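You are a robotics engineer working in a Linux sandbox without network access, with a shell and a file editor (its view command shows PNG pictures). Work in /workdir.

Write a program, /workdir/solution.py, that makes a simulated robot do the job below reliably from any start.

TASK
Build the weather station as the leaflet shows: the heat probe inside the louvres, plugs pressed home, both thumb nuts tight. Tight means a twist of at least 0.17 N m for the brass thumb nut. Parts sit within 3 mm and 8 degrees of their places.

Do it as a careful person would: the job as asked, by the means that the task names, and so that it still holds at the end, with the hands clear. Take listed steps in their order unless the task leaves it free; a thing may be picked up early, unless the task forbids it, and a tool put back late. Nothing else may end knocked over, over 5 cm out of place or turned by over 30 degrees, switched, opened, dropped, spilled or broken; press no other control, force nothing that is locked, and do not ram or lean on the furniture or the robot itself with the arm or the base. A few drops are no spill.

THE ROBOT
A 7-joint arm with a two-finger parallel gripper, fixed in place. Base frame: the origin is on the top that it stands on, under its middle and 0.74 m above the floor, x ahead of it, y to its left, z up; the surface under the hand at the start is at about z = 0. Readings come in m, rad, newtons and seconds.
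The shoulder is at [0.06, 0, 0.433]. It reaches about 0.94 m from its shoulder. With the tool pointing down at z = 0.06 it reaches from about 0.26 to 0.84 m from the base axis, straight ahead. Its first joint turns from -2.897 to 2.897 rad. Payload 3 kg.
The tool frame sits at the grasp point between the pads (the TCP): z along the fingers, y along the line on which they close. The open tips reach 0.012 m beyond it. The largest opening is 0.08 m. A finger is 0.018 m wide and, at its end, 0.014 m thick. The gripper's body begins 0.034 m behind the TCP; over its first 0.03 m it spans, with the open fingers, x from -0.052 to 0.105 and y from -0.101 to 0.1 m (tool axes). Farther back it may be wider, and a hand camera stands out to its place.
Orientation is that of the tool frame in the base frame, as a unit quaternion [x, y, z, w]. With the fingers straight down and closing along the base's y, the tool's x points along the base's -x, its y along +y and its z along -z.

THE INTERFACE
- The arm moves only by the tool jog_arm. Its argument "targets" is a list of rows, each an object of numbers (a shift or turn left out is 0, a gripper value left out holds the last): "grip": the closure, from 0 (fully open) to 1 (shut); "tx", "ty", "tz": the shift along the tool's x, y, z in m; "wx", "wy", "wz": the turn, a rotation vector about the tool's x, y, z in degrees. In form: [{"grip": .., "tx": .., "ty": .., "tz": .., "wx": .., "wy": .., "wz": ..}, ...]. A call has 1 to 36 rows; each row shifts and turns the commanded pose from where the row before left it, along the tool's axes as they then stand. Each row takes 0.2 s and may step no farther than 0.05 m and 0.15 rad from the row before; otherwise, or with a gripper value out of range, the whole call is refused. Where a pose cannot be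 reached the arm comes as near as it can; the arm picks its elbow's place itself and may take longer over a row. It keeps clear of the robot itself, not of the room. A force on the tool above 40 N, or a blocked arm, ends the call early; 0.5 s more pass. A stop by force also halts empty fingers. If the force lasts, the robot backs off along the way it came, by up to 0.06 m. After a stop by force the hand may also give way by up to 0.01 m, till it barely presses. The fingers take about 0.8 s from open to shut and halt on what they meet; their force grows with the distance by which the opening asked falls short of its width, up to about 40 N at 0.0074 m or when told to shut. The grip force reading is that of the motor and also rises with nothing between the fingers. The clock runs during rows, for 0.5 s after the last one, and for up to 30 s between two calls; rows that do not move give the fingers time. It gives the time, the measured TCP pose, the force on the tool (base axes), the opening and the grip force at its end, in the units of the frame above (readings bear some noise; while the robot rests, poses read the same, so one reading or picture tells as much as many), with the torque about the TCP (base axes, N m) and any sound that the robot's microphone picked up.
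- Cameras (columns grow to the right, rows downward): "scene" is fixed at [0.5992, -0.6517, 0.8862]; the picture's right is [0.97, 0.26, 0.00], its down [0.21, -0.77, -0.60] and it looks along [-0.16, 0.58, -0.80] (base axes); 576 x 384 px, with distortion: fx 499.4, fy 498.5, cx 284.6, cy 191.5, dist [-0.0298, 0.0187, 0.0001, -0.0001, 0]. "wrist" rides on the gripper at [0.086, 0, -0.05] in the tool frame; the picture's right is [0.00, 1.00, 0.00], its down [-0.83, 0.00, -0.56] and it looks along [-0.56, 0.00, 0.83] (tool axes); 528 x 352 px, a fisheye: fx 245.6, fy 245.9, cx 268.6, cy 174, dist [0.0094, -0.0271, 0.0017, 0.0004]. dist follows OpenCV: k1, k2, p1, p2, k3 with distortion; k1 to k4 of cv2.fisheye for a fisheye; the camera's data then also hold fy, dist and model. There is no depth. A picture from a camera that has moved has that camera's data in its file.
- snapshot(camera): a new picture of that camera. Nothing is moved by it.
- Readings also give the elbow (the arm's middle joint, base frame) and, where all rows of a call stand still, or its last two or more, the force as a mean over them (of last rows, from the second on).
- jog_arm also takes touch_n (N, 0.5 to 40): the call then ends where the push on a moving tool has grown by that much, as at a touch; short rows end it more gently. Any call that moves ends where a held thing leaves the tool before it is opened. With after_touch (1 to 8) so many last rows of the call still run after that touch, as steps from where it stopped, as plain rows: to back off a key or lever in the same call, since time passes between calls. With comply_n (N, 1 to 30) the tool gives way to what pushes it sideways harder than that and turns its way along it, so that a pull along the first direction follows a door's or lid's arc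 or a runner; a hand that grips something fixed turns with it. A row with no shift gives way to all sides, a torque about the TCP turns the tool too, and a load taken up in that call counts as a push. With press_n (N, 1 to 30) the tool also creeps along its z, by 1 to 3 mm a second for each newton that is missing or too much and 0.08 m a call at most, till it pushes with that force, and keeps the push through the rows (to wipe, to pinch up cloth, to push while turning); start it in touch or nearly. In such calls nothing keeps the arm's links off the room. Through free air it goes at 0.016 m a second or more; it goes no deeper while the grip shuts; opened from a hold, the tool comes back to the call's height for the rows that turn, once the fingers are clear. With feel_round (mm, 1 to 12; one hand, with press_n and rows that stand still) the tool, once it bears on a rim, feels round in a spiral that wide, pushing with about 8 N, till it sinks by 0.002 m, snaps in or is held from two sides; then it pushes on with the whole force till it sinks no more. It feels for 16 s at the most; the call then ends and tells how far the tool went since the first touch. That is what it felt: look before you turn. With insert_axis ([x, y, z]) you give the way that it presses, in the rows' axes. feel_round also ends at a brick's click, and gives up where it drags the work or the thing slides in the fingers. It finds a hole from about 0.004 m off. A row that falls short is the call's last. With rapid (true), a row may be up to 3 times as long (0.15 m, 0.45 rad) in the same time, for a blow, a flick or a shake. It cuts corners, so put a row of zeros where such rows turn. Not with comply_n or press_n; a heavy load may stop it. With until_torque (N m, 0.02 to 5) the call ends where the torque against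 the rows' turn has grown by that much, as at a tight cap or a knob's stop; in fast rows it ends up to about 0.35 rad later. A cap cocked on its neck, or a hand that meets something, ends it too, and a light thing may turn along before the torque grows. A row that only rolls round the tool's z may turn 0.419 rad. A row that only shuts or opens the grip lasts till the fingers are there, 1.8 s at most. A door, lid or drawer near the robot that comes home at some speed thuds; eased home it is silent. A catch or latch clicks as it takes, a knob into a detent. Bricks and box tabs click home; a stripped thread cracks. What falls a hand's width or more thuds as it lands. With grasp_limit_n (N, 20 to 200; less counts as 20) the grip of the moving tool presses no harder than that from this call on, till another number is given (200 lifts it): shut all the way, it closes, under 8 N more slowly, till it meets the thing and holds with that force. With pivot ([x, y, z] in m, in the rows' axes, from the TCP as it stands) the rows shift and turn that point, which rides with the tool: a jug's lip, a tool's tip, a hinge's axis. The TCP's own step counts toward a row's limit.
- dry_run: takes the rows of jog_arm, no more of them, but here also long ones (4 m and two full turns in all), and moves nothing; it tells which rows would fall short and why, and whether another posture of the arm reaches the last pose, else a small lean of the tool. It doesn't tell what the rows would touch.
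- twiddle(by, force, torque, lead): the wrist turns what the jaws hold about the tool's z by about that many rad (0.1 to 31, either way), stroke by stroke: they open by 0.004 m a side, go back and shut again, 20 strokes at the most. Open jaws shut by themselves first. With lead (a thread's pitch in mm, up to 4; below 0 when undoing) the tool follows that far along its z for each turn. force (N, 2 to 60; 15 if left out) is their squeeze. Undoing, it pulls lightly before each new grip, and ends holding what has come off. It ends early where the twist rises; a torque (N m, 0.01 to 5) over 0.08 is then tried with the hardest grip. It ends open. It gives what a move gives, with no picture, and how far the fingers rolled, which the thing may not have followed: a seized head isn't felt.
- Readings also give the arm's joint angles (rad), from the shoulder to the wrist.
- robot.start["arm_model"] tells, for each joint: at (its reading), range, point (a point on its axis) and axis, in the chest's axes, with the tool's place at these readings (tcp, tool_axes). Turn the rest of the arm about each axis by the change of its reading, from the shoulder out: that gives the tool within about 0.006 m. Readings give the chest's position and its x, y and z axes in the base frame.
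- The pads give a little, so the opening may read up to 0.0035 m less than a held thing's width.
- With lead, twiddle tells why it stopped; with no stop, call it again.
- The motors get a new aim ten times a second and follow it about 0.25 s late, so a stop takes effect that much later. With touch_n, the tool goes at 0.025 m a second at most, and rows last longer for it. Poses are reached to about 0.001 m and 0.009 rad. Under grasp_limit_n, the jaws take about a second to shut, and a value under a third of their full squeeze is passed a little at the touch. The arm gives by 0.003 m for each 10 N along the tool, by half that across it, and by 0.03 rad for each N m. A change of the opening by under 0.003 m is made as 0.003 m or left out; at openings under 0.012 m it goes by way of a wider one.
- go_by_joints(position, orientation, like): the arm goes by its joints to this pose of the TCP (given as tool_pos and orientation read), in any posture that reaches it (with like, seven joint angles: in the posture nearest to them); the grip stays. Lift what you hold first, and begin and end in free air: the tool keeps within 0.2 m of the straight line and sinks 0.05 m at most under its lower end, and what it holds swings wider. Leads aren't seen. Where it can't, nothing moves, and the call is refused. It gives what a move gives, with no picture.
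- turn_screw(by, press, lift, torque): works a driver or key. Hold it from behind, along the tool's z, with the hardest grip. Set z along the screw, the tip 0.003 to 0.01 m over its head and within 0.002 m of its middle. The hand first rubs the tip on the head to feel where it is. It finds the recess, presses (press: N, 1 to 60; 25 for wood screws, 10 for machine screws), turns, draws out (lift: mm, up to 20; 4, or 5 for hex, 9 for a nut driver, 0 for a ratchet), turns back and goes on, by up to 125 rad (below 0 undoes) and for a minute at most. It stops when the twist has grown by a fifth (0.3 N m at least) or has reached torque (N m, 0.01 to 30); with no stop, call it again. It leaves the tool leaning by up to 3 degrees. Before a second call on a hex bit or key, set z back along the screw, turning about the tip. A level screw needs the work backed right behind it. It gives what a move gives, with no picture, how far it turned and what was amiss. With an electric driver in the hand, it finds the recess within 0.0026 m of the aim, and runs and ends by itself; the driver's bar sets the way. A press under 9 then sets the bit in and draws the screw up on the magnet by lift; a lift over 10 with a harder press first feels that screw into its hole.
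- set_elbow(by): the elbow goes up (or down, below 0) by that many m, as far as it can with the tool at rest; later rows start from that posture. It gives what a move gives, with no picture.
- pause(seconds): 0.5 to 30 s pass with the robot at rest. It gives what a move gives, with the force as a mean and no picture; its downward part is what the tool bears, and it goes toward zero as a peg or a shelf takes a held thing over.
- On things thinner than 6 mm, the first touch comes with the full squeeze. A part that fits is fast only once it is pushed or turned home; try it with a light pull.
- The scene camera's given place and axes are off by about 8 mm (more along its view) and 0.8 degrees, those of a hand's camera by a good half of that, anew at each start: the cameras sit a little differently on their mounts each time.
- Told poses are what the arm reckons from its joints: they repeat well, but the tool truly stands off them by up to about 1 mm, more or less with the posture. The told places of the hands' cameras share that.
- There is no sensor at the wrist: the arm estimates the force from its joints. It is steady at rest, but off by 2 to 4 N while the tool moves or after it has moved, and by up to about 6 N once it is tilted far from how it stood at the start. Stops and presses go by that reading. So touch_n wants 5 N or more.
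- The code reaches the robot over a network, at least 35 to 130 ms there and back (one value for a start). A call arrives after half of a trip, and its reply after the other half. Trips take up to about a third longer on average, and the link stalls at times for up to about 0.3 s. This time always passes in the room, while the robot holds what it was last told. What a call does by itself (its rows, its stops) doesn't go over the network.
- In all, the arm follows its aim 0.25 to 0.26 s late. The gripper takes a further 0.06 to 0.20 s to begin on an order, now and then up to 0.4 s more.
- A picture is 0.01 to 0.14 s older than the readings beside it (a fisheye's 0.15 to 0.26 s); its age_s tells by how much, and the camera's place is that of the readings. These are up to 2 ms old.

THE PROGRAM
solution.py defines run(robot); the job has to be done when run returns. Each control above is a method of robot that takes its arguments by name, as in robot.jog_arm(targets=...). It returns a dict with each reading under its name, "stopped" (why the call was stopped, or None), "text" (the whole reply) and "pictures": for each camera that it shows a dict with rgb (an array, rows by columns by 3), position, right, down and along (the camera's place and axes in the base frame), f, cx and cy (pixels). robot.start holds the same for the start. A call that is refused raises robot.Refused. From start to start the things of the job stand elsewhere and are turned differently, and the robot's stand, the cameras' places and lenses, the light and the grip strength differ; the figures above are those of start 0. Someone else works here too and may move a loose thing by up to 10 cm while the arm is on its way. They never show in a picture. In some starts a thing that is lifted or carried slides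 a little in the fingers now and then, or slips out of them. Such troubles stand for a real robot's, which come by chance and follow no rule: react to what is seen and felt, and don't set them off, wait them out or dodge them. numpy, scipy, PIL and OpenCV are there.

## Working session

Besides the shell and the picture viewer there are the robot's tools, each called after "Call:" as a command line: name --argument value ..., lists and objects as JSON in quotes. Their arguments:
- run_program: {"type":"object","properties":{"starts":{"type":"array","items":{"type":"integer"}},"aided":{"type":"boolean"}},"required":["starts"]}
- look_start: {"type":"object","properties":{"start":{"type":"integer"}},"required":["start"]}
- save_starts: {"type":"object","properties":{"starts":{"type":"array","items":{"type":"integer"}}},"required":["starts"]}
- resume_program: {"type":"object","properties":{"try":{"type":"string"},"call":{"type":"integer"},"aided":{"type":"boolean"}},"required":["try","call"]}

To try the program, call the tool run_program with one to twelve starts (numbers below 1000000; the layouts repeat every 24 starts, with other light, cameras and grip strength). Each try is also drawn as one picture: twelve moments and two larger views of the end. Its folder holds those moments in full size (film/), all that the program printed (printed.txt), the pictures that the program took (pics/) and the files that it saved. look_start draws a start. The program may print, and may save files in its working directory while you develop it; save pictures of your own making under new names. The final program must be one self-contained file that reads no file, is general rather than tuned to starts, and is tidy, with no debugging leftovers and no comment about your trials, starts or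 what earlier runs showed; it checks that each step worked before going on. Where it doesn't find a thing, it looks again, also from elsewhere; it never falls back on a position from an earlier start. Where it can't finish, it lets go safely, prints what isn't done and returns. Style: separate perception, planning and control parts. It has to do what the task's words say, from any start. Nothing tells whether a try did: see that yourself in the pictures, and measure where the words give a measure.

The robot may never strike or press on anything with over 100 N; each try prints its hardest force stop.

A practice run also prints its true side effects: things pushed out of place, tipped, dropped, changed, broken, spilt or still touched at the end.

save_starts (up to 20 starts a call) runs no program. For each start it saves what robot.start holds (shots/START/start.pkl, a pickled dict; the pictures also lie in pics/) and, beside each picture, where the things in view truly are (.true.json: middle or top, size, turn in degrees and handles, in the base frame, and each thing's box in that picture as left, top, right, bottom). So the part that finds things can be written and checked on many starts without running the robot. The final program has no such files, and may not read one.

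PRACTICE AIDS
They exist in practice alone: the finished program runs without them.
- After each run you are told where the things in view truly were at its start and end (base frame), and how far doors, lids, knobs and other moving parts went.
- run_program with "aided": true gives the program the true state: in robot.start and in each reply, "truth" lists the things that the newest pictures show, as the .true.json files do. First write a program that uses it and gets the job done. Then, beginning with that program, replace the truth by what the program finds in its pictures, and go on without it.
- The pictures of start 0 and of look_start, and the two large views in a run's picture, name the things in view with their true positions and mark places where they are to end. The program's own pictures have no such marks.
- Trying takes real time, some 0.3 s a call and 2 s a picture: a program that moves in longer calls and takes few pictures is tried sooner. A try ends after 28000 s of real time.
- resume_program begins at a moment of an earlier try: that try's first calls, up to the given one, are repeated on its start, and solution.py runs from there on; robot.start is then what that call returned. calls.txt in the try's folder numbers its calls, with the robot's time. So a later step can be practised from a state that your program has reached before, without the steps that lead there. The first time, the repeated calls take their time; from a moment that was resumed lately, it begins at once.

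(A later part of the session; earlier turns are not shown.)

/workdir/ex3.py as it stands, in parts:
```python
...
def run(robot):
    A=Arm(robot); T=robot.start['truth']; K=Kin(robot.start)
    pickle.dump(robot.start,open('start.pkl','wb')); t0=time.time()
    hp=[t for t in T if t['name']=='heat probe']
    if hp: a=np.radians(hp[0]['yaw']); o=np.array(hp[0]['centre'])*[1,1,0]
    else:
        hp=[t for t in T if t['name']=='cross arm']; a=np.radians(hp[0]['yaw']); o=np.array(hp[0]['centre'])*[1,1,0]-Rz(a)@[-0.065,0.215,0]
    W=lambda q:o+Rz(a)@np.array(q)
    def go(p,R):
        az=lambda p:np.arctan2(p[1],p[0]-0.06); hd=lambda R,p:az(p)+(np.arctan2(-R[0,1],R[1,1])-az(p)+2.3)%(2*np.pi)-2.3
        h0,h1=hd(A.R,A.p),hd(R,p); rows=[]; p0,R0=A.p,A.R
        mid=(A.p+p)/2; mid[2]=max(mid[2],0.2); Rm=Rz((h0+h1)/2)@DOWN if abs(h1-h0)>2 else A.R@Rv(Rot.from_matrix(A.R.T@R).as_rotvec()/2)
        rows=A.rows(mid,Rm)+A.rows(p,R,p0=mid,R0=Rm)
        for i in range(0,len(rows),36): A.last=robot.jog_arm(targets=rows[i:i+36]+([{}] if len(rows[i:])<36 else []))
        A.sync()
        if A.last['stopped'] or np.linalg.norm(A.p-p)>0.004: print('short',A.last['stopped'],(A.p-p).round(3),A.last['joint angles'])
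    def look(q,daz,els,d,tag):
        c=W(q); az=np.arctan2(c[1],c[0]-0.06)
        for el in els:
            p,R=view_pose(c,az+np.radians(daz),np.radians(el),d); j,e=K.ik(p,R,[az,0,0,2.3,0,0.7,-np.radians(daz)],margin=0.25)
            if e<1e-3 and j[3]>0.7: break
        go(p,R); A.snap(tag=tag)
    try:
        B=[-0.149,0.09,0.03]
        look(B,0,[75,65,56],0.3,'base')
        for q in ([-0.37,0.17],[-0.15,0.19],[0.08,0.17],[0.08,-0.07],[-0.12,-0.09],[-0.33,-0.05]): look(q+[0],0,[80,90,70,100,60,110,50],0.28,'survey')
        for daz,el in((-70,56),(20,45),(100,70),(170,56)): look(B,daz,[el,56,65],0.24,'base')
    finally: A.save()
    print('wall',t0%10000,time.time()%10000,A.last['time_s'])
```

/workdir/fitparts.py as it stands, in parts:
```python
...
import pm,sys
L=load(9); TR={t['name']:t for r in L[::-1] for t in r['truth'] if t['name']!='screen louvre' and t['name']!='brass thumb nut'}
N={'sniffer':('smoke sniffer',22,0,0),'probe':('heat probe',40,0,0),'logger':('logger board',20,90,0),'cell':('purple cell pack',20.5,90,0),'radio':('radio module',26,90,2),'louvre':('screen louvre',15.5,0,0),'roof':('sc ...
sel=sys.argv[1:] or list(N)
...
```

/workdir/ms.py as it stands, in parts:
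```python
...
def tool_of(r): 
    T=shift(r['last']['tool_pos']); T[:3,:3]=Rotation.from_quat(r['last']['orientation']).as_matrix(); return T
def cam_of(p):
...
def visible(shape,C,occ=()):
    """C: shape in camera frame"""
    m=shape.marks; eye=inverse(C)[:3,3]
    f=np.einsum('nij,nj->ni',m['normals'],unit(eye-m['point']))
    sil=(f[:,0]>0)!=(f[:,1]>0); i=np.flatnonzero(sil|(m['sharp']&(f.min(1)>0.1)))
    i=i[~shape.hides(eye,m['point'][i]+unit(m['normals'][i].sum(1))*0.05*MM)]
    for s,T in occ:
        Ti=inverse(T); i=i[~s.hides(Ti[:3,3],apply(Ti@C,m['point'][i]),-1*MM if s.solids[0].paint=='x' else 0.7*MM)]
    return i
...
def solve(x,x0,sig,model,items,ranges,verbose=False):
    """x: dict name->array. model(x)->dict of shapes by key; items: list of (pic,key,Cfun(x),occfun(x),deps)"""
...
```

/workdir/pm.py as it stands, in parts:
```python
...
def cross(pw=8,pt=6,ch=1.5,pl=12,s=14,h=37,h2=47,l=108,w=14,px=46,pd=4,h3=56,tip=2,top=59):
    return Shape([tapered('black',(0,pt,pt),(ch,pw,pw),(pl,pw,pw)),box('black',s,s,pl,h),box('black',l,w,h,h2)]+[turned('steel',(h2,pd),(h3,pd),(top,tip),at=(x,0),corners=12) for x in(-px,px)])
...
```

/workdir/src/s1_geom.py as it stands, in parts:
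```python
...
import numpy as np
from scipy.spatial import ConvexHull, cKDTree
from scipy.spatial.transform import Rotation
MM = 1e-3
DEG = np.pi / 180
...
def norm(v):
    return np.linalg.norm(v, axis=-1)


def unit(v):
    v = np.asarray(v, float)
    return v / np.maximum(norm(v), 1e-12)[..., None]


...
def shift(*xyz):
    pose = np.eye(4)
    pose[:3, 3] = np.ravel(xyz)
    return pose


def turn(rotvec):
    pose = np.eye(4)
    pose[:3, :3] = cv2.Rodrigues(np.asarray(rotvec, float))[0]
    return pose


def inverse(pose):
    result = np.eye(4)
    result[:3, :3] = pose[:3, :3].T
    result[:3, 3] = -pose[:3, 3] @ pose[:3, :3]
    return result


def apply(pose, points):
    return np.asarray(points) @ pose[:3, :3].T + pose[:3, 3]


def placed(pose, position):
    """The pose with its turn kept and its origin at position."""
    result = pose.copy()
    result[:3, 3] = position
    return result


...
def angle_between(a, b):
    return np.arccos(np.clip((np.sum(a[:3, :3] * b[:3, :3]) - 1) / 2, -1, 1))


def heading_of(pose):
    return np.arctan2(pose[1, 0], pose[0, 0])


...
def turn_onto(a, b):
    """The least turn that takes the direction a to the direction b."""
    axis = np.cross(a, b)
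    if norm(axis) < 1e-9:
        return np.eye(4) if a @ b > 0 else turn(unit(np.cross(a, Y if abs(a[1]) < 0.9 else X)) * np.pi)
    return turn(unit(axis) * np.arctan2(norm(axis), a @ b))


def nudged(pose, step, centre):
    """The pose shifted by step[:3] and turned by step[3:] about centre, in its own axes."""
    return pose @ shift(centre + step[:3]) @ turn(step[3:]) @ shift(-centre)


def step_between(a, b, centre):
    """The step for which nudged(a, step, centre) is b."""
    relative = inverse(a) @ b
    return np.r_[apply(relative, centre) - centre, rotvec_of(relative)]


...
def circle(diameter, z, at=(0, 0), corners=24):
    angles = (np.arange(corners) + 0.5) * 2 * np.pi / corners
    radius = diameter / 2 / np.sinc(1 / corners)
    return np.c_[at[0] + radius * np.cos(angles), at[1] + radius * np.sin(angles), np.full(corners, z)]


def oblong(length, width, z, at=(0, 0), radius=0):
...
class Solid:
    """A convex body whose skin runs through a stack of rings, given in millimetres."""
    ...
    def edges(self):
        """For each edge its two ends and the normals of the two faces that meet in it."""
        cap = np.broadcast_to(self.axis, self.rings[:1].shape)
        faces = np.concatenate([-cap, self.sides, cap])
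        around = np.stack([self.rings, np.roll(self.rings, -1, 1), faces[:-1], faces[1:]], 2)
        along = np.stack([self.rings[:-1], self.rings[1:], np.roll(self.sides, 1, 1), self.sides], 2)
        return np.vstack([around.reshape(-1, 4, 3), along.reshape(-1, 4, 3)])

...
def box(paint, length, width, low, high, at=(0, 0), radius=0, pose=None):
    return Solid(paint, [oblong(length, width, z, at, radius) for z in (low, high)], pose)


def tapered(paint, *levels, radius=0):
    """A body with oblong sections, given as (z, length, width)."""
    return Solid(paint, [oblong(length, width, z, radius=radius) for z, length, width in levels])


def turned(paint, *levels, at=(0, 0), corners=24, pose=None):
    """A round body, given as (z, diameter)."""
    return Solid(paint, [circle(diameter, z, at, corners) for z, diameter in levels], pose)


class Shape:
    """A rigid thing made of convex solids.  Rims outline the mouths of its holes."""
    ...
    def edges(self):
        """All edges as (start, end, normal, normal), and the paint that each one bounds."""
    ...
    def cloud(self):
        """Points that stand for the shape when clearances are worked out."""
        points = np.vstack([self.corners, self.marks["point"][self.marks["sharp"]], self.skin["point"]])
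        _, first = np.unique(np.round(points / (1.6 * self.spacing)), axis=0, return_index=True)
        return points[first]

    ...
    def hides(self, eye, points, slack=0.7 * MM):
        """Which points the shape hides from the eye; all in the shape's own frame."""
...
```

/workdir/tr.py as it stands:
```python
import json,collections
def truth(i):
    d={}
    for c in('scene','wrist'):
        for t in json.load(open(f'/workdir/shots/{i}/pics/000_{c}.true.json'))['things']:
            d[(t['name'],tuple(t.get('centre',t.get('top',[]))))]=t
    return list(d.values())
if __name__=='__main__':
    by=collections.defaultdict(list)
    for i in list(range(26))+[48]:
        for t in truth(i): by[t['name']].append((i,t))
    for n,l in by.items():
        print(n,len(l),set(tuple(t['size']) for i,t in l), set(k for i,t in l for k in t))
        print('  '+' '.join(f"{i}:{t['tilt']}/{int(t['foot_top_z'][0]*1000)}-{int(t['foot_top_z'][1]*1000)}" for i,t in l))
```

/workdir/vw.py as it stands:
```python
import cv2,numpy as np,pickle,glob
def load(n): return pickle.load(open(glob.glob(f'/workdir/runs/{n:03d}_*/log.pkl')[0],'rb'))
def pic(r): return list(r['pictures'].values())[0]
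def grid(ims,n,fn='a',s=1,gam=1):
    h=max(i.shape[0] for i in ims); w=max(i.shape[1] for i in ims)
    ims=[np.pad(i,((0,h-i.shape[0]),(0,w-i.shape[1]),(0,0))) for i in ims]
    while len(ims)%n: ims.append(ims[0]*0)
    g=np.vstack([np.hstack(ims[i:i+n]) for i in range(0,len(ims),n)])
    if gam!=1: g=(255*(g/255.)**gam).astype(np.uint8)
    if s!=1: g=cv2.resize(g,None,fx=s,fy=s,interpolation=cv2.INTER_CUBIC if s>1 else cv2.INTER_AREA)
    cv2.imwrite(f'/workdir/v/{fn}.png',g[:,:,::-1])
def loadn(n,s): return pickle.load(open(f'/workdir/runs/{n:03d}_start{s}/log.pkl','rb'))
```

```bash
cd /workdir && cat > src/s2_models.py <<'E'


ALONG_X = turn(Y * np.pi / 2)
MAT_TOP = 6 * MM
MAT_SIZE = np.array([675, 315]) * MM
ROD_X, ROD_TIP = 36, 123


@dataclass(frozen=True)
class Pinch:
    """A way to hold a part: the middle of the pads, the width and the headings of the closing line."""
    point: tuple
    width: float
    headings: tuple = tuple(range(0, 180, 15))
    cost: float = 0.0


@dataclass(eq=False)
class Kind:
    """A sort of thing.  It looks the same after a turn by 1 / symmetry about its upright axis."""
    name: str
    shape: Shape
    symmetry: int = 1
    pinches: tuple = ()

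    @property
    def is_round(self):
        return self.symmetry >= 12

    @cached_property
    def twins(self):
        return [turn(Z * 2 * np.pi * k / self.symmetry) for k in range(self.symmetry)]

    @cached_property
    def rests(self):
        """The turns in which it can lie on a level surface, upright first."""
        planes = ConvexHull(self.shape.corners).equations
        hulls = [ConvexHull(solid.corners) for solid in self.shape.solids]
        middle = np.average([hull.points.mean(0) for hull in hulls], 0, [hull.volume for hull in hulls])
        heights = -(planes[:, :3] @ middle + planes[:, 3])
        feet = middle + heights[:, None] * planes[:, :3]
        stable = np.flatnonzero((feet @ planes[:, :3].T + planes[:, 3]).max(1) < 0.02 * MM)
        downs = [-Z]
        for down in planes[stable[np.argsort(heights[stable])], :3]:
            if max((apply(twin, downs) @ down).max() for twin in self.twins) < np.cos(24 * DEG):
                downs.append(down)
        return [turn_onto(down, -Z) for down in downs]


@dataclass(eq=False)
class Thing:
    kind: Kind
    pose: np.ndarray

    @property
    def shape(self):
        return self.kind.shape

    @property
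    def centre(self):
        return apply(self.pose, self.shape.centre)

    def at(self, pose):
        return Thing(self.kind, pose)

    def twin_near(self, pose):
        """Of the poses in which the thing looks as it does, the one turned most like this one."""
        if self.kind.is_round:
            return placed(turn_onto(pose[:3, 2], self.pose[:3, 2]) @ pose, self.pose[:3, 3])
        return min((self.pose @ twin for twin in self.kind.twins), key=lambda twin: angle_between(twin, pose))

    def off(self, pose):
        """The farthest that a point of the thing lies from where it would be in this pose."""
        return norm(apply(self.twin_near(pose), self.shape.corners) - apply(pose, self.shape.corners)).max()


def plug_pin(paint, diameter, length):
    return turned(paint, (0, diameter - 2.4), (3.8, diameter), (length, diameter), corners=12)


def square_peg():
    return tapered("black", (0, 5.8, 5.8), (2.1, 8, 8), (13, 8, 8))


def base_shape():
    solids = [box("slate", 210, 110, 0, 8, (42, 0), 8), box("black", 16, 16, 8, 19),
              box("white", 14, 14, 8, 18, (0, -43)), box("white", 14, 36, 8, 18, (80, -20)),
              box("brass", 14, 14, 8, 20, (76, 40)), box("black", 18, 18, 8, 22, (122, 36))]
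    for side in (-1, 1):
        solids += [box("black", 3, 52, 8, 15, (122 + side * 16.5, -24)),
                   box("black", 36, 3, 8, 15, (122, -24 + side * 24.5)),
                   box("slate", 16, 28, 8, 20, (side * ROD_X, 0)),
                   turned("steel", (20, 5.8), (ROD_TIP - 3.3, 5.8), (ROD_TIP, 2.8), at=(side * ROD_X, 0), corners=12)]
    rims = [circle(4, 19, corners=12), circle(4, 18, (0, -43), 12), circle(5, 20, (76, 40), 12),
            oblong(8.3, 8.3, 22, (122, 36)), oblong(4.2, 24.2, 18, (80, -20))]
    return Shape(solids, rims, 2.5 * MM)


def screen_shape(solids, rims):
    """A louvre plate with its feet and rod holes, and with these further solids and rims."""
    plate = [box("white", 100, 56, 4, 12, radius=6), box("white", 90, 46, 12, 15, radius=5)]
    feet = [box("white", 14, 28, 0, 4, (x, 0)) for x in (-ROD_X, ROD_X)]
    holes = [circle(7.1, z, (x, 0), 12)[::way] for x in (-ROD_X, ROD_X) for z, way in ((15, 1), (0, -1))]
    return Shape(plate + feet + solids, holes + rims, 2 * MM)


def cell_shape():
    levels = [(2.2 * (1 - np.cos(angle)), 2.2 * (1 - np.sin(angle))) for angle in np.linspace(0.15, np.pi / 2, 4)]
    levels += [(22 - z, inset) for z, inset in levels[::-1]]
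    return Shape([Solid("purple", [oblong(28 - 2 * inset, 44 - 2 * inset, z, radius=2.2 - inset)
                                   for z, inset in levels])])


def logger_shape():
    chips = [box("black", 11.8, 9.4, 16.6, 18, (0, y)) for y in (-17.4, 17.4)]
    return Shape([tapered("brass", (0, 1.7, 21.7), (1.8, 4, 24), (8, 4, 24)), box("black", 26, 50, 8, 15),
                  box("green", 28, 52, 15, 16.6, radius=2), box("black", 9, 22, 16.6, 23.6)] + chips,
                 [oblong(3.3, 16.2, 23.6)])


def vane_shape():
    shaft = shift(0, 0, 12.5) @ ALONG_X
    return Shape([turned("yellow", (0, 16), (29.4, 16), (32, 12)),
                  turned("yellow", (-18, 3.1), (16, 3.1), corners=8, pose=shaft),
                  turned("steel", (16, 9.2), (23, 9.2), (31.6, 0.5), corners=12, pose=shaft),
                  Solid("yellow", [oblong(23, 1.5, -40), oblong(5, 1.5, -18)], shaft)],
                 [circle(4.6, 0, corners=12)[::-1]])


def cup_wheel_shape():
    solids = [turned("black", (0, 16), (29.4, 16), (32, 12))]
    dome = [(9 * np.sin(angle), 18 * np.cos(angle)) for angle in np.arange(0, 90, 20) * DEG]
    for heading in (0, 120, 240):
        arm = turn(Z * heading * DEG) @ shift(0, 0, 12)
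        solids += [turned("black", (7, 3.1), (21, 3.1), corners=8, pose=arm @ ALONG_X),
                   turned("black", *dome, corners=16, pose=arm @ shift(29, -2.9, 0) @ turn(-X * np.pi / 2))]
    return Shape(solids, [circle(4.6, 0, corners=12)[::-1]])


@lru_cache(maxsize=None)
def hand_shape(gap_mm):
    """The fingers at this opening, the gripper's body, its camera and the wrist, in the tool frame."""
    def section(side, z, width, inner, outer):
        return oblong(width, outer - inner, z, (0, side * (gap_mm + inner + outer) / 2))

    pieces = ([(-7, 18, 0, 15.3), (9, 17.6, 0, 14.3), (12, 11.5, 0, 14)],
              [(-31, 23, 14, 26.5), (-7, 18, 7.5, 15.3)],
              [(-36, 23, 7, 26.5), (-24, 21, 7, 22)])
    fingers = [Solid("hand", [section(side, *level) for level in piece]) for piece in pieces for side in (-1, 1)]
    return Shape(fingers + [
        tapered("hand", (-105, 62, 202), (-75, 59, 204), (-42, 45, 202), (-34.5, 38, 192), radius=12),
        box("hand", 26, 36, -76, -39, (-39, 0)),
        box("hand", 26, 26, -28, 0, pose=shift(86, 0, -50) @ turn(-Y * 34 * DEG)),
        box("hand", 64, 10, -5, 5, pose=shift(58, 0, -79) @ turn(-Y * 22 * DEG)),
        turned("hand", (-290, 100), (-100, 100), corners=12),
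        box("hand", 70, 196, -148, -104, radius=25)], spacing=3 * MM)


BASE = Kind("base", base_shape())
SNIFFER = Kind("smoke sniffer", Shape([plug_pin("steel", 4, 10), turned("orange", (10, 19), (19, 19)),
                                       turned("steel", (19, 17), (24.2, 17), (27, 14))]),
               24, (Pinch((0, 0, 17), 19), Pinch((0, 0, 21.5), 19, cost=0.4)))
PROBE = Kind("heat probe", Shape([plug_pin("steel", 4, 10), turned("red", (10, 14), (45, 14)),
                                  turned("beige", (45, 10), (61, 10), (63, 8))]),
             24, (Pinch((0, 0, 35), 14), Pinch((0, 0, 44), 14, cost=0.4)))
LOGGER = Kind("logger board", logger_shape(), 2,
              (Pinch((0, 0, 15), 28, (0,)), Pinch((0, 0, 19.5), 28, (0,), 0.3), Pinch((0, 0, 15), 52, (90,)),
               Pinch((0, 0, 19.5), 52, (90,), 0.3)))
CELL = Kind("cell pack", cell_shape(), 2,
            (Pinch((0, 0, 19), 28, (0,)), Pinch((0, 0, 21), 28, (0,), 0.2), Pinch((0, 0, 19), 44, (90,)),
             Pinch((0, 0, 21), 44, (90,), 0.2)))
RADIO = Kind("radio module", Shape([tapered("brass", (0, 1.3, 14.3), (1.5, 3, 16), (6.5, 3, 16)),
                                    box("blue", 18, 26, 6.5, 8.2, radius=1.5), box("steel", 17, 18, 8.2, 16)]),
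             2, (Pinch((0, 0, 13), 18, (0,)), Pinch((0, 0, 15.5), 18, (0,), 0.2), Pinch((0, 0, 19), 18, (90,), 0.3),
                 Pinch((0, 0, 20.5), 18, (90,), 0.5)))
LOUVRE = Kind("screen louvre", screen_shape([], [oblong(42, 22, 15), oblong(42, 22, 4)[::-1]]), 2,
              tuple(Pinch((x, 0, 14), 56, (90,), abs(x) / 50) for x in (0, -18, 18, -34, 34)))
ROOF = Kind("screen roof", screen_shape([box("black", 20, 20, 15, 29)], [oblong(8.3, 8.3, 29)]), 2,
            (Pinch((0, 0, 27), 20, (0, 90), 0.2),) + LOUVRE.pinches)
NUT = Kind("thumb nut", Shape([turned("brass", (0, 14), (4, 14)), turned("brass", (4, 25), (14, 25))],
                              [circle(6.6, 14, corners=12), circle(6.6, 0, corners=12)[::-1]]),
           24, (Pinch((0, 0, 13), 25), Pinch((0, 0, 16), 25, cost=0.3)))
SOLAR = Kind("solar panel", Shape([square_peg(), box("black", 14, 14, 13, 39.9),
                                   box("navy", 52, 40, -4, 4, pose=shift(0, -1.7, 39.9) @ turn(X * 25.2 * DEG))]),
             1, (Pinch((0, 0, 41), 52, (0,)),))
AERIAL = Kind("stub aerial", Shape([plug_pin("brass", 5, 11), turned("black", (11, 13), (33, 13), (37.4, 8)),
                                    turned("black", (37.4, 8), (83, 5.8))]),
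              24, (Pinch((0, 0, 27), 13), Pinch((0, 0, 52), 7.7, cost=0.3)))
CROSS_ARM = Kind("cross arm", Shape([square_peg(), box("black", 14, 14, 13, 37.5), box("black", 108, 14, 37.5, 47)] + [
    turned("steel", (47, 4), (56.6, 4), (59, 2), at=(x, 0), corners=12) for x in (-46, 46)]),
    2, (Pinch((0, 0, 39), 14, (90,)),))
VANE = Kind("wind vane", vane_shape(), 1, (Pinch((0, 0, 22), 16), Pinch((0, 0, 27), 16, cost=0.2)))
CUP_WHEEL = Kind("cup wheel", cup_wheel_shape(), 3, (Pinch((0, 0, 26), 16), Pinch((0, 0, 31.5), 16, cost=0.5)))

MAT = Kind("mat", Shape([box("mat", *MAT_SIZE / MM, 0, MAT_TOP / MM, radius=10)], spacing=6 * MM))
E
cat > src/s3_vision.py <<'E'


# ======================================================================================
# Perception
# ======================================================================================

# Each paint's colour in even, white light, and how widely its brightness varies (as a logarithm).
PAINTS = {
    "mat": (110, 120, 124, 0.13), "table": (183, 172, 153, 0.13), "slate": (88, 90, 97, 0.2),
    "white": (205, 200, 195, 0.2), "black": (45, 45, 46, 0.35), "steel": (125, 123, 120, 0.55),
    "brass": (130, 100, 40, 0.5), "yellow": (160, 125, 35, 0.3), "orange": (140, 75, 35, 0.3),
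    "red": (115, 35, 35, 0.3), "beige": (150, 120, 75, 0.3), "green": (35, 100, 55, 0.3),
    "blue": (35, 70, 130, 0.3), "navy": (45, 55, 95, 0.35), "purple": (95, 50, 135, 0.3),
}
DARK_LEVEL = 12.0


def tones_of(rgb):
    """Colours as the logarithms of their brightness and of two ratios between the channels."""
    logs = np.log(np.asarray(rgb, np.float32) + DARK_LEVEL)
    return logs @ np.float32([[1 / 3, 0.707, 0.408], [1 / 3, -0.707, 0.408], [1 / 3, 0, -0.816]])


def paint_density(tones, paint):
    """How likely the paint is to show as these tones.  Glints and blur wash strong colours out."""
    *rgb, spread = PAINTS[paint]
    tone = tones_of(rgb)
    strength, (a, b) = norm(tone[1:]), unit(tone[1:])
    grain = 0.012 + 1.2 / np.exp(tone[0])
    sigmas = np.array([spread, np.hypot(grain, 0.25 * strength), np.hypot(grain, 0.1 * strength)])
    scaled = (tones - tone) @ np.float32(np.array([[1, 0, 0], [0, a, -b], [0, b, a]]) / sigmas)
    return (1 + np.einsum("...i,...i", scaled, scaled) / 5) ** -4 / np.float32(sigmas.prod())


def blurred(image, sigma):
    return cv2.GaussianBlur(np.asarray(image, np.float32), (0, 0), sigma)


def sample(image, pixels, method=cv2.INTER_LINEAR):
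    """The image's values at a list or a table of pixels; zero outside it."""
    pixels = np.asarray(pixels, np.float32)
    if not pixels.size:
        return np.zeros(pixels.shape[:-1] + image.shape[2:], image.dtype)
    values = cv2.remap(image, pixels.reshape(len(pixels), -1, 2), None, method)
    return values.reshape(pixels.shape[:-1] + image.shape[2:])


def doubled(directions):
    """Unit vectors at twice the angle, so that opposite directions become the same."""
    x, y = directions[..., 0], directions[..., 1]
    return np.stack([x * x - y * y, 2 * x * y], -1) / (x * x + y * y + 1e-20)[..., None]


class Camera:
    """A lens and where it sits: on the tool, or in the room if its pictures' tool pose is the identity."""

    def __init__(self, data, tool):
        self.size = np.array(data["rgb"].shape[1::-1])
        self.focus, self.middle = np.float32([data["f"], data["fy"]]), np.float32([data["cx"], data["cy"]])
        self.fisheye = data["model"] == "fisheye"
        self.bends = np.float32(data["dist"])[[3, 2, 1, 0] if self.fisheye else [4, 1, 0]]
        self.told_mount = self.mount = inverse(tool) @ self.told_pose(data)
        self.gains = np.ones(3, np.float32)

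    @staticmethod
    def told_pose(data):
        pose = shift(data["position"])
        left, _, right = np.linalg.svd(np.array([data["right"], data["down"], data["along"]]).T)
        pose[:3, :3] = left @ right
        return pose

    def bent(self, angles):
        slopes = angles if self.fisheye else np.tan(np.minimum(angles, 1.2))
        return slopes * (1 + slopes ** 2 * np.polyval(self.bends, np.minimum(slopes ** 2, 2)))

    def pixels(self, points):
        across = np.sqrt(points[..., 0] ** 2 + points[..., 1] ** 2) + 1e-12
        scale = self.bent(np.arctan2(across, points[..., 2])) / across
        return points[..., :2] * scale[..., None] * self.focus + self.middle

    @cached_property
    def rays(self):
        flat = (np.stack(np.meshgrid(*map(np.arange, self.size)), -1) - self.middle) / self.focus
        table = np.linspace(0, 1.4, 500)
        angles = np.interp(norm(flat), self.bent(table), table)[..., None]
        return np.float32(np.concatenate([unit(flat) * np.sin(angles), np.cos(angles)], -1))


class Picture:
    """One picture and the maps of colours and edges that are drawn from it."""

    def __init__(self, camera, data, gap=None):
        self.camera, self.rgb, self.gap = camera, data["rgb"], gap
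        self.tool = camera.told_pose(data) @ inverse(camera.told_mount)
        self.mat = None
        self.paint_maps = {}

    @property
    def pose(self):
        return self.tool @ self.camera.mount

    def pixels(self, points):
        return self.camera.pixels(apply(inverse(self.pose).astype(points.dtype), points))

    @cached_property
    def usable(self):
        """1 where the picture shows the room, 0 on the hand and outside the lens's circle."""
        camera = self.camera
        mask = np.uint8(camera.rays[..., 2] > np.cos(1.04))
        if self.gap is not None:
            for solid in hand_shape(round(self.gap / MM)).solids[:6]:
                corners = camera.pixels(apply(inverse(camera.mount), solid.corners))
                cv2.fillConvexPoly(mask, cv2.convexHull(np.int32(corners.round())), 0)
        return np.float32(cv2.erode(mask, np.ones((7, 7)), borderValue=0))

    @cached_property
    def sharp(self):
        return blurred(self.rgb, 0.6)

    @cached_property
    def grain(self):
        """The usual step between neighbouring pixels where there is no edge."""
        return max(np.median(norm(self.sharp[:, 1:] - self.sharp[:, :-1])[self.usable[:, 1:] > 0]), 1.0)

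    @cached_property
    def edge_map(self):
        """The doubled direction of the edge at each pixel, as long as the edge is distinct."""
        smooth = blurred(self.rgb, 0.9)
        right, down = (cv2.Sobel(smooth, -1, *order, scale=1 / 8) for order in ((1, 0), (0, 1)))
        rr, rd, dd = (np.einsum("ijk,ijk->ij", a, b) for a, b in ((right, right), (right, down), (down, down)))
        scale = np.maximum(rr + dd, 0.5 * cv2.dilate(rr + dd, np.ones((3, 3)))) + 6 + self.grain ** 2
        return np.stack([dd - rr, -2 * rd], -1) * (self.usable / scale)[..., None]

    @cached_property
    def soft_edge_map(self):
        return blurred(self.edge_map, 1.6)

    def grounds(self):
        """Masks of where the mat and the table would show if nothing lay on them."""
        pose = np.float32(inverse(self.mat.pose) @ self.pose)
        rays = self.camera.rays @ pose[:3, :3].T
        spots = pose[:2, 3] + rays[..., :2] * ((pose[2, 3] - MAT_TOP / 2) / np.maximum(-rays[..., 2:], 1e-3))
        outside = np.maximum(np.abs(spots[..., 0]) - MAT_SIZE[0] / 2, np.abs(spots[..., 1]) - MAT_SIZE[1] / 2)
        in_front = (spots[..., 1] < 0) & (np.abs(spots[..., 0]) < MAT_SIZE[0] / 2) & (outside < 0.2)
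        return {"mat": outside < 6 * MM, "table": outside > -6 * MM, "open table": (outside > 0) & in_front}

    @cached_property
    def tones(self):
        """The tones with the colour cast and the broad shadows taken out."""
        tones = tones_of(blurred(self.rgb, 1.0) * self.camera.gains)
        grounds = self.grounds()
        on_mat, on_table = (grounds[name][::4, ::4] for name in ("mat", "open table"))
        excess = tones[::4, ::4] - np.where(on_mat[..., None], *tones_of([PAINTS["mat"][:3], PAINTS["table"][:3]]))
        plain = np.exp(-(norm(excess[..., 1:]) / 0.03) ** 2) * self.usable[::4, ::4] * (0.2 + (on_mat | on_table))
        light = np.sum(plain * excess[..., 0]) / (plain.sum() + 1e-6)
        for sigma, tolerance in ((12, 0.6), (6, 0.3), (4, 0.2)):
            weight = plain * np.exp(-((excess[..., 0] - light) / tolerance) ** 2)
            light = light + blurred(weight * (excess[..., 0] - light), sigma) / (blurred(weight, sigma) + 0.02)
        tones[..., 0] -= cv2.resize(np.float32(light), tuple(self.camera.size))
        return tones

    @cached_property
    def ground_density(self):
        grounds = self.grounds()
        return np.maximum(*(paint_density(self.tones, name) * grounds[name] for name in ("mat", "table")))

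    def paint_map(self, paint):
        """From 1 where a pixel surely shows this paint to -1 where it surely does not."""
        if paint not in self.paint_maps:
            density = paint_density(self.tones, paint)
            self.paint_maps[paint] = (2 * density / (density + self.ground_density + 2) - 1) * self.usable
        return self.paint_maps[paint]


def balance_colours(picture):
    """Sets the camera's gains so that mat and table show in their known colours."""
    grounds, smooth = picture.grounds(), blurred(picture.rgb, 1.5)
    fair = (picture.usable > 0) & (smooth.max(-1) < 245)
    ratios = np.vstack([np.log(PAINTS[paint][:3] / (smooth[grounds[name] & fair] + 1))
                        for paint, name in (("mat", "mat"), ("table", "open table"))])
    casts = ratios - ratios.mean(1, keepdims=True)
    cast = np.median(casts, 0)
    for _ in range(5):
        cast = np.average(casts, 0, np.exp(-(norm(casts - cast) / 0.025) ** 2))
    picture.camera.gains = np.float32(np.exp(cast + np.median(ratios.mean(1))))


def find_mat(pictures):
    """The mat, as the oblong on the table that is bluer than what lies around it, or None."""
    cell, count = 8 * MM, 280
    ticks = (np.arange(count) - count / 2) * cell
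    table = np.stack(np.meshgrid(ticks, ticks, [MAT_TOP]), -1)[:, :, 0]
    blueness = np.zeros((count, count), np.float32)
    for picture in pictures:
        logs = np.log(blurred(picture.rgb, 1.5) + 2)
        blue = logs[..., 2] - logs[..., 0]
        blue -= np.percentile(blue[picture.usable > 0], 40)
        blueness += sample(np.float32(np.clip((blue - 0.12) / 0.1, -1, 1) * picture.usable), picture.pixels(table))
    blueness = np.clip(blueness, -1, 1)
    best, mat = 0.2, None
    for heading in np.arange(0, 180, 1.5):
        spun = cv2.warpAffine(blueness, cv2.getRotationMatrix2D((count / 2, count / 2), heading, 1), (count, count))
        _, score, _, (column, row) = cv2.minMaxLoc(cv2.blur(spun, tuple(np.int32(MAT_SIZE / cell) | 1)))
        if score > best:
            facing = turn(Z * np.pi * (ticks[row] < 0))
            best, mat = score, Thing(MAT, turn(Z * heading * DEG) @ shift(ticks[column], ticks[row], 0) @ facing)
    return mat


class Sight:
    """The edges and the skin of a thing that one picture should show, with other things in the way."""

    def __init__(self, thing, picture, others=()):
        self.thing, self.picture, self.others = thing, picture, others
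        self.eye = apply(inverse(thing.pose), picture.pose[:3, 3])

    def unhidden(self, points):
        room = apply(self.thing.pose, points)
        shown = np.flatnonzero(sample(self.picture.usable, self.picture.pixels(room)) > 0.9)
        shown = shown[~self.thing.shape.hides(self.eye, points[shown])]
        for other in self.others:
            back = inverse(other.pose)
            shown = shown[~other.shape.hides(apply(back, self.picture.pose[:3, 3]), apply(back, room[shown]))]
        return shown

    @cached_property
    def marks(self):
        """Points on outlines and on creases that face the camera, each with its stretch of edge."""
        marks = self.thing.shape.marks
        facing = np.einsum("nij,nj->ni", marks["normals"], unit(self.eye - marks["point"]))
        outline = (facing[:, 0] > 0) != (facing[:, 1] > 0)
        chosen = np.flatnonzero(outline | (marks["sharp"] & (facing.min(1) > 0.1)))
        chosen = chosen[self.unhidden(marks["point"][chosen] + 0.05 * MM * unit(marks["normals"][chosen].sum(1)))]
        return marks["point"][chosen], marks["span"][chosen]

    @cached_property
    def patches(self):
        """Points of the skin, their paints and how squarely they face the camera."""
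        skin = self.thing.shape.skin
        facing = np.sum(skin["normal"] * unit(self.eye - skin["point"]), 1)
        chosen = np.flatnonzero(facing > 0.2)
        chosen = chosen[::len(chosen) // 150 + 1]
        chosen = chosen[self.unhidden(skin["point"][chosen])]
        return skin["point"][chosen], skin["paint"][chosen], facing[chosen]

    def pixels(self, poses, points):
        seen = np.float32(inverse(self.picture.pose) @ poses)
        return self.picture.camera.pixels(np.float32(points) @ seen[:, :3, :3].transpose(0, 2, 1) + seen[:, None, :3, 3])

    @cached_property
    def length(self):
        """The length of the edges in view, in pixels."""
        points, spans = self.marks
        poses = self.thing.pose[None]
        return float(norm(self.pixels(poses, points + spans) - self.pixels(poses, points)).sum())

    def edge_likeness(self, poses, soft=False):
        points, spans = (column[::len(column) // 200 + 1] for column in self.marks)
        pixels = self.pixels(poses, points)
        stretches = self.pixels(poses, points + spans) - pixels
        found = sample(self.picture.soft_edge_map if soft else self.picture.edge_map, pixels)
        lengths = norm(stretches)
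        return np.einsum("nmi,nmi,nm->n", found, doubled(stretches), lengths) / (lengths.sum(1) + 1)

    def paint_likeness(self, poses):
        points, paints, weights = self.patches
        pixels = self.pixels(poses, points)
        return sum((sample(self.picture.paint_map(paint), pixels[:, paints == paint]) @ weights[paints == paint]
                    for paint in np.unique(paints)), np.zeros(len(poses))) / (weights.sum() + 0.5)

    def edge_misses(self, reach):
        """For each mark: how far off the nearest edge is (px), how that changes with the pose, and a weight."""
        picture, pose = self.picture, self.thing.pose
        points, spans = self.marks
        pixels, ahead, *probes = picture.pixels(apply(pose, [points, points + spans] + [
            points + 1e-5 * axis for axis in (X, Y, Z)]))
        along = unit(ahead - pixels)
        across = along[:, ::-1] * [-1, 1]
        offsets = np.arange(-reach - 1, reach + 1.1, 0.5)
        line = pixels[:, None] + offsets[:, None] * across[:, None]
        profile = sum(sample(picture.sharp, line + side * along[:, None], cv2.INTER_CUBIC) for side in (-1.2, 0, 1.2))
        steps = norm(profile[:, 2:] - profile[:, :-2]) / 3
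        before, step, after = steps[:, :-2], steps[:, 1:-1], steps[:, 2:]
        merit = ((step >= before) & (step > after) & (step > 1.5 + picture.grain)) * step / (step + 10)
        merit = merit * np.exp(-0.5 * (offsets[2:-2] / (0.6 * reach)) ** 2)
        best = np.arange(len(points)), merit.argmax(1)
        before, step, after = before[best], step[best], after[best]
        misses = offsets[2:-2][best[1]] + np.clip(0.25 * (after - before) / (2 * step - before - after + 1e-6), -1, 1)
        weights = (merit[best] > 0) * step ** 2 / (step ** 2 + 64) * np.minimum(norm(ahead - pixels) / 3, 1)
        slopes = np.stack([np.sum((probe - pixels) * across, 1) / 1e-5 for probe in probes], 1)
        return misses, np.c_[slopes, np.cross(points - self.thing.shape.centre, slopes)], weights

    def equations(self, reach):
        """The normal equations for the step that lays the marks on the picture's edges."""
        misses, slopes, weights = self.edge_misses(reach)
        weighted = slopes * (4 * weights / (1 + (misses / (0.25 * reach)) ** 2))[:, None]
        return weighted.T @ slopes, weighted.T @ misses


def sights_of(thing, pictures, others=()):
    sights = [Sight(thing, picture, others) for picture in pictures]
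    return [sight for sight in sights if sight.length > 15]


def likeness(thing, pictures, others=()):
    """How well the pictures bear out the thing's edges and its paints, each up to 1."""
    sights = sights_of(thing, pictures, others)
    if not sights:
        return np.zeros(2)
    poses = thing.pose[None]
    return np.average([[sight.edge_likeness(poses)[0], sight.paint_likeness(poses)[0]] for sight in sights], 0,
                      [sight.length for sight in sights])


def doubt(shifts, turns):
    """Standard errors of a pose, as a matrix whose columns are independent ways to be wrong."""
    return np.diag(np.r_[np.broadcast_to(shifts, 3) * MM, np.broadcast_to(turns, 3) * DEG])


def climb(thing, pictures, spread, others=(), rounds=4, tries=200):
    """Shakes a rough pose within the spread and keeps what looks most like the pictures."""
    chance, centre = np.random.default_rng(0), thing.shape.centre
    for number in range(rounds):
        steps = chance.normal(size=(tries, spread.shape[1])) @ spread.T * 0.65 ** number
        steps[0] = 0
        poses = np.tile(np.eye(4), (tries, 1, 1))
        poses[:, :3, :3] = Rotation.from_rotvec(steps[:, 3:]).as_matrix()
        poses[:, :3, 3] = centre + steps[:, :3] - poses[:, :3, :3] @ centre
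        poses = thing.pose @ poses
        scores = np.zeros(tries)
        for sight in sights_of(thing, pictures, others):
            scores += sight.length * (sight.edge_likeness(poses, soft=True) + 0.3 * sight.paint_likeness(poses))
        thing = thing.at(poses[scores.argmax()])
    return thing


def fit(thing, pictures, spread, others=(), reaches=(5, 4, 3, 2, 2), expected=None):
    """Lays the thing's edges on those in the pictures, given that it is within the spread of its expected pose."""
    expected, centre = thing.pose if expected is None else expected, thing.shape.centre
    stiffness = np.linalg.inv(spread @ spread.T)
    for reach in reaches:
        matrix, pull = stiffness.copy(), -stiffness @ step_between(expected, thing.pose, centre)
        for sight in sights_of(thing, pictures, others):
            more_matrix, more_pull = sight.equations(reach)
            matrix, pull = matrix + more_matrix, pull + more_pull
        thing = thing.at(nudged(thing.pose, np.linalg.solve(matrix, pull), centre))
    return thing


def calibrate(camera, things, pictures):
    """Corrects the camera's mount so that all pictures agree about where the things are.

    Each thing is first fitted to each picture alone.  Then the mount, the things' poses and a
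    small error of the arm for each picture are chosen to explain those fits.
    """
    records = []
    for (view, picture), (index, thing) in itertools.product(enumerate(pictures), enumerate(things)):
        others = [other for other in things if other is not thing]
        if in_view(thing, picture) > 0.8:
            alone = climb(thing, [picture], doubt(4, 0.7), others, rounds=5)
            alone = fit(alone, [picture], doubt(8, 2), others)
            if likeness(alone, [picture], others)[0] > 0.35:
                root = np.linalg.cholesky(Sight(alone, picture, others).equations(2)[0] + np.eye(6)).T
                records.append((view, index, inverse(picture.pose) @ alone.pose, root))

    def unpacked(values):
        steps = values.reshape(-1, 6)
        return (nudged(camera.told_mount, steps[0], 0 * X),
                [nudged(thing.pose, step, thing.shape.centre) for thing, step in zip(things, steps[1:])],
                [nudged(picture.tool, step, 0 * X) for picture, step in zip(pictures, steps[1 + len(things):])])

    def residuals(values):
        mount, poses, tools = unpacked(values)
        return np.concatenate([values / sigmas] + [
            root @ step_between(tools[view] @ mount @ seen, poses[index], things[index].shape.centre)
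            for view, index, seen, root in records])

    sigmas = np.concatenate([doubt(5, 0.6).diagonal()] + [doubt(20, 5).diagonal()] * len(things)
                            + [doubt(0.25, 0.04).diagonal()] * len(pictures))
    camera.mount, poses, _ = unpacked(least_squares(residuals, 0 * sigmas, x_scale=sigmas, loss="soft_l1").x)
    for thing, pose in zip(things, poses):
        thing.pose = pose
    return len(records)


def in_view(thing, picture):
    """The share of the thing that lies in the picture's usable part."""
    return sample(picture.usable, picture.pixels(apply(thing.pose, thing.shape.cloud[::7]))).mean()
E
sed -i 's/^from scipy.spatial import ConvexHull, cKDTree/from scipy.optimize import least_squares\nfrom scipy.spatial import ConvexHull, cKDTree/' src/s1_geom.py
cat > dv.py <<'E'
import os; os.environ['OPENBLAS_NUM_THREADS']='1'
import glob,time,pickle,sys
for f in sorted(glob.glob('/workdir/src/s[0-9]*.py')): exec(compile(open(f).read(),f,'exec'))
from vw import load,loadn,pic,grid
import tr
np.set_printoptions(suppress=True,linewidth=170,precision=3)
NAMES={'purple cell pack':CELL,'screen louvre':LOUVRE,'screen roof':ROOF,'cup wheel':CUP_WHEEL,'wind vane':VANE,'heat probe':PROBE,'smoke sniffer':SNIFFER,'logger board':LOGGER,'radio module':RADIO,'brass thumb nut':NUT,'cross arm':CROSS_ARM,'stub aerial':AERIAL,'solar panel':SOLAR}
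def toolof(r):
    T=shift(r['tool_pos']); T[:3,:3]=Rotation.from_quat(r['orientation']).as_matrix(); return T
def tframe(T):
    hp=[t for t in T if t['name']=='heat probe'][0]
    return shift(hp['centre'][0],hp['centre'][1],0)@turn(Z*hp['yaw']*DEG)
def alltruth(L):
    d={}
    for r in L:
        for t in r.get('truth',[]): d[(t['name'],tuple(t.get('centre',[])))]=t
    return list(d.values())
def tthing(t):
    k=NAMES[t['name']]; P=turn(Z*t['yaw']*DEG); return Thing(k,placed(P,t['centre']-apply(P,k.shape.centre)))
def overlay(p,things,others=(),size=360,pad=12,whole=False,gam=0.7):
    if whole: s=size; M=np.array([[s,0,(s-1)/2],[0,s,(s-1)/2]],float); sz=tuple(np.int32(p.camera.size*s))
    else:
        al=np.clip(np.vstack([p.pixels(apply(t.pose,t.shape.corners)) for t in things[:1]]),0,p.camera.size)
        c=(al.min(0)+al.max(0))/2; s=-size/((al.max(0)-al.min(0)).max()+2*pad); M=np.array([[s,0,size/2-s*c[0]],[0,s,size/2-s*c[1]]]); sz=(size,size)
    im=cv2.warpAffine(p.rgb,M,sz,flags=cv2.INTER_CUBIC); im=(255*(im/255.)**gam).astype(np.uint8)
    for i,t in enumerate(things):
        uv=p.pixels(apply(t.pose,Sight(t,p,[o for o in list(things)+list(others) if o is not t]).marks[0]))
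        for q in uv*s+M[:,2]: cv2.circle(im,(int(q[0]*8),int(q[1]*8)),5,(0,255,255) if i==0 or whole else (255,0,255),-1,cv2.LINE_AA,3)
    return im
def label(im,t,y=12): cv2.putText(im,t,(2,y),0,0.42,(255,0,0),1,cv2.LINE_AA); return im
E
cat > t.py <<'E'
from dv import *
print({k.name:len(k.rests) for k in NAMES.values()})
S={}; out=[]
for s in range(4):
    L=loadn(10,s); cam=Camera(pic(L[0]),toolof(L[0]['last'])); P=[Picture(cam,pic(r),0.08) for r in L]
    T=alltruth(L); F=tframe(T); t0=time.time()
    mat=find_mat(P[:1]); print('mat',(inverse(F)@mat.pose)[:3,3],heading_of(inverse(F)@mat.pose)/DEG,time.time()-t0)
    for p in P: p.mat=mat
    balance_colours(P[0]); print(cam.gains)
    base=Thing(BASE,F@shift(-0.191,0.09,0.006))
    for it in range(2):
        n=calibrate(cam,[base],P); print(n,step_between(cam.told_mount,cam.mount,0*X)*1000,step_between(F,base.pose,0*X)*1000,time.time()-t0)
    mat.pose=fit(mat,P,doubt(10,2),reaches=(12,8,5,3,2)).pose; print('mat',step_between(F,mat.pose,0*X)*1000)
    P=[Picture(cam,pic(r),0.08) for r in L]
    for p in P: p.mat=mat
    things=[base]+[tthing(t) for t in T if t['name'] in NAMES and t['tilt']<6]
    for t in things:
        o=[u for u in things if u is not t]; V=sorted([p for p in P if in_view(t,p)>0.9],key=lambda p:norm(p.pose[:3,3]-t.centre))[:4]
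        u=fit(climb(t,V,doubt(3,3),o),V,doubt(3,5),o)
        if s==0: print(t.kind.name,len(V),step_between(t.pose,u.pose,t.shape.centre)*1000,likeness(u,V,o))
        t.pose=u.pose
        for sg in sights_of(t,V,o):
            pts,pa,w=sg.patches; v=sample(sg.picture.tones,sg.picture.pixels(apply(t.pose,pts)))
            for k in set(pa): S.setdefault((k,t.kind.name),[]).append(v[(pa==k)&(np.random.rand(len(w))<w)])
    out.append((cam.mount,cam.gains,mat.pose,[(t.kind.name,t.pose) for t in things])); print(time.time()-t0)
pickle.dump(out,open('cal10.pkl','wb'))
M=np.linalg.inv(np.float32([[1 / 3, 0.707, 0.408], [1 / 3, -0.707, 0.408], [1 / 3, 0, -0.816]]))
for k in sorted(S):
    v=np.vstack(S[k])
    if len(v)<15: continue
    m=np.median(v,0); a,b=unit(m[1:]); r=(v-m)@np.array([[1, 0, 0], [0, a, -b], [0, b, a]])
    print(*k,len(v),(np.exp(m@M)-DARK_LEVEL).round(),norm(m[1:]).round(2),1.48*np.median(np.abs(r),0))
E
python t.py
```

```text
{'cell pack': 4, 'screen louvre': 4, 'screen roof': 5, 'cup wheel': 5, 'wind vane': 7, 'heat probe': 3, 'smoke sniffer': 4, 'logger board': 6, 'radio module': 6, 'thumb nut': 3, 'cross arm': 4, 'stub aerial': 3, 'solar panel': 6}
mat [-0.14   0.115  0.   ] -1.5000000000000302 0.1663370132446289
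[1.11  1.076 1.04 ]
8 [ 4.29   0.716  8.498 -3.477 -0.085 -3.327] [-191.319   90.752    8.037   -0.737   -3.912    0.626] 5.660611867904663
8 [ 4.378  0.503  8.836 -4.33  -0.545 -3.195] [-191.229   90.805    7.851   -0.578   -4.236    0.513] 11.364185333251953
mat [-146.643  113.525    2.923   16.791    0.753   -2.918]
base 4 [-0.089  0.118  0.053 -0.473 -0.641  0.524] [ 0.59  -0.014]
screen louvre 4 [ 0.793 -0.214 -0.139  6.67   5.036 -0.48 ] [0.673 0.308]
screen louvre 3 [  0.284   0.703   0.942   1.111 -16.706   0.892] [0.696 0.933]
screen louvre 4 [ 0.188  1.364 -0.581 20.522 -3.577 -4.369] [0.697 0.898]
screen louvre 4 [ 1.246 -0.744  0.255  1.33  -1.797 -1.341] [0.779 0.963]
screen louvre 4 [ 1.214  0.195  0.804  4.632 -1.451  0.681] [0.701 0.952]
screen roof 4 [ 0.699  1.297 -0.669 15.739  6.74   2.61 ] [0.696 0.901]
cup wheel 4 [  0.736  -1.34    0.271  -7.207  15.099 -10.779] [0.566 0.805]
wind vane 4 [ -7.608   1.413  -0.274  88.037 -40.729  21.762] [0.395 0.186]
heat probe 4 [ 0.719  1.111  0.24   7.585 -0.156  0.032] [0.603 0.767]
smoke sniffer 4 [ -0.771  -0.364  -0.365 -14.763 -20.32  -74.749] [0.544 0.625]
radio module 4 [  0.65    0.813   1.059  19.772 -77.222  -4.485] [0.48  0.279]
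thumb nut 4 [ -0.055   0.467  -0.007  37.66  -33.868 -23.663] [0.857 0.772]
thumb nut 4 [ -0.815  -0.942   0.263 -14.864  15.508 -50.17 ] [0.849 0.789]
cross arm 4 [ 0.995  1.73  -0.786 44.444  0.992  3.718] [0.564 0.623]
stub aerial 4 [  -0.141    0.637   -2.938    1.287    4.951 -126.012] [0.523 0.891]
16.68002700805664
mat [-0.169  0.109  0.   ] 0.0 0.12445449829101562
[1.052 1.035 1.048]
8 [-1.042  4.286 -8.422 -1.029 -6.416 -4.623] [-192.218   88.465    6.618    0.131   -0.795   -2.509] 6.569453716278076
8 [-0.987  4.654 -8.345  0.829 -6.522 -4.681] [-192.293   88.444    6.458   -0.933    0.408   -2.105] 11.983903884887695
mat [-167.918  110.9      2.122   25.628   -1.149   -1.608]
16.447864055633545
mat [-0.153  0.101  0.   ] 0.0 0.11853909492492676
[1.186 1.15  1.094]
8 [ 3.847  6.667 -3.242  0.613  6.62  -2.541] [-192.357   88.846    7.074   -0.171   -0.645   -1.511] 5.540330171585083
8 [ 3.846  6.701 -3.224  0.745  6.611 -2.474] [-192.363   88.879    7.067    0.024   -0.333   -1.811] 10.364522933959961
mat [-149.725  110.661   -1.108    5.975   -6.359    1.043]
15.522409915924072
mat [-0.055  0.111  0.   ] -1.5000000000000226 0.09490180015563965
[1.202 1.232 1.248]
8 [-0.151  3.33  11.441  2.283  7.238 -7.302] [-190.614   90.166    7.47    -1.155   -1.99    -0.473] 7.0452561378479
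8 [-0.195  3.372 11.422  2.442  7.422 -7.307] [-190.629   90.182    7.456   -0.918   -1.768   -0.433] 14.425959348678589
mat [-52.783 112.438   2.011  21.249   4.27   -4.444]
18.90804123878479
beige heat probe 262 [114.  99.  68.] 0.33 [0.238 0.08  0.018]
black base 121 [65. 67. 69.] 0.04 [0.422 0.046 0.008]
black cross arm 1136 [68. 69. 72.] 0.04 [0.152 0.028 0.011]
black cup wheel 826 [46. 49. 50.] 0.05 [0.342 0.038 0.009]
black logger board 215 [69. 84. 73.] 0.13 [0.243 0.089 0.012]
black screen roof 142 [93. 91. 90.] 0.02 [0.272 0.025 0.006]
black stub aerial 156 [34. 34. 35.] 0.02 [0.243 0.026 0.009]
blue radio module 249 [ 63.  77. 104.] 0.31 [0.278 0.181 0.024]
brass base 22 [124. 103.  54.] 0.53 [0.325 0.172 0.019]
brass thumb nut 2156 [135. 107.  50.] 0.64 [0.294 0.173 0.018]
green logger board 535 [ 62. 114.  80.] 0.38 [0.208 0.167 0.031]
orange smoke sniffer 238 [110.  80.  60.] 0.38 [0.23  0.205 0.019]
purple cell pack 654 [ 97.  76. 117.] 0.27 [0.319 0.129 0.024]
red heat probe 425 [85. 37. 35.] 0.58 [0.21  0.236 0.03 ]
slate base 1349 [107. 113. 118.] 0.06 [0.096 0.024 0.006]
steel base 54 [90. 92. 90.] 0.01 [0.187 0.012 0.052]
steel cross arm 50 [73. 73. 73.] 0.0 [0.211 0.014 0.04 ]
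steel radio module 772 [118. 115. 111.] 0.04 [0.319 0.069 0.01 ]
steel smoke sniffer 614 [127. 120. 110.] 0.09 [0.24  0.054 0.006]
steel wind vane 123 [125. 112.  80.] 0.3 [0.159 0.19  0.018]
white base 53 [242. 234. 227.] 0.04 [0.186 0.016 0.003]
white screen louvre 6493 [224. 216. 204.] 0.06 [0.145 0.014 0.003]
white screen roof 1355 [225. 218. 207.] 0.06 [0.111 0.012 0.002]
yellow wind vane 763 [145. 122.  64.] 0.54 [0.34  0.358 0.021]
```

```bash
cd /workdir && cat >> dv.py <<'E'
def survey10(s):
    L=loadn(10,s); cam=Camera(pic(L[0]),toolof(L[0]['last'])); c=pickle.load(open('/workdir/cal10.pkl','rb'))[s]
    cam.mount,cam.gains=c[:2]; P=[Picture(cam,pic(r),0.08) for r in L]; T=alltruth(L); F=tframe(T)
    mat=Thing(MAT,F@shift(-0.143,0.11,0))
    for p in P: p.mat=mat
    return P,mat,Thing(BASE,c[3][0][1]),T
def ortho(P,T,ra,rb,z,s=2,st=20,a=X,b=Y,n=Z,power=6):
    u,v=np.meshgrid(np.arange(*ra,1/s),np.arange(*rb,1/s)); W=apply(T,(u[...,None]*a+v[...,None]*b+z*n)*MM); acc=0; ws=1e-9
    for p in P:
        q=p.pixels(W); w=(sample(p.usable,q)*(0.25/norm(W-p.pose[:3,3]))**power)[...,None]; acc=acc+w*sample(p.rgb,q,cv2.INTER_CUBIC); ws=ws+w
    im=(255*(acc/ws/255.)**0.7).astype(np.uint8); g=im.copy()
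    for x in range(ra[0],ra[1],st): cv2.line(g,(int((x-ra[0])*s),0),(int((x-ra[0])*s),3000),(255,0,0))
    for x in range(rb[0],rb[1],st): cv2.line(g,(0,int((x-rb[0])*s)),(3000,int((x-rb[0])*s)),(255,0,0))
    im=cv2.addWeighted(im,.8,g,.2,0)
    for x in range(ra[0],ra[1],st): cv2.putText(im,str(x),(int((x-ra[0])*s),12),0,0.36,(255,255,0))
    for x in range(rb[0],rb[1],st): cv2.putText(im,str(x),(0,int((x-rb[0])*s)),0,0.36,(255,255,0))
    return im
E
cat > t.py <<'E'
from dv import *
ims=[];im2=[]
for s in range(4):
    P,mat,base,T=survey10(s)
    ims.append(ortho(P[1:7],mat.pose,(-550,650),(-300,300),5,0.8,50))
    if s in(1,3): im2.append(ortho(P,mat.pose,(40,360),(-170,170),15,3,20))
grid(ims,2); grid(im2,2,'b')
E
python t.py
```

```text
(no output)
```

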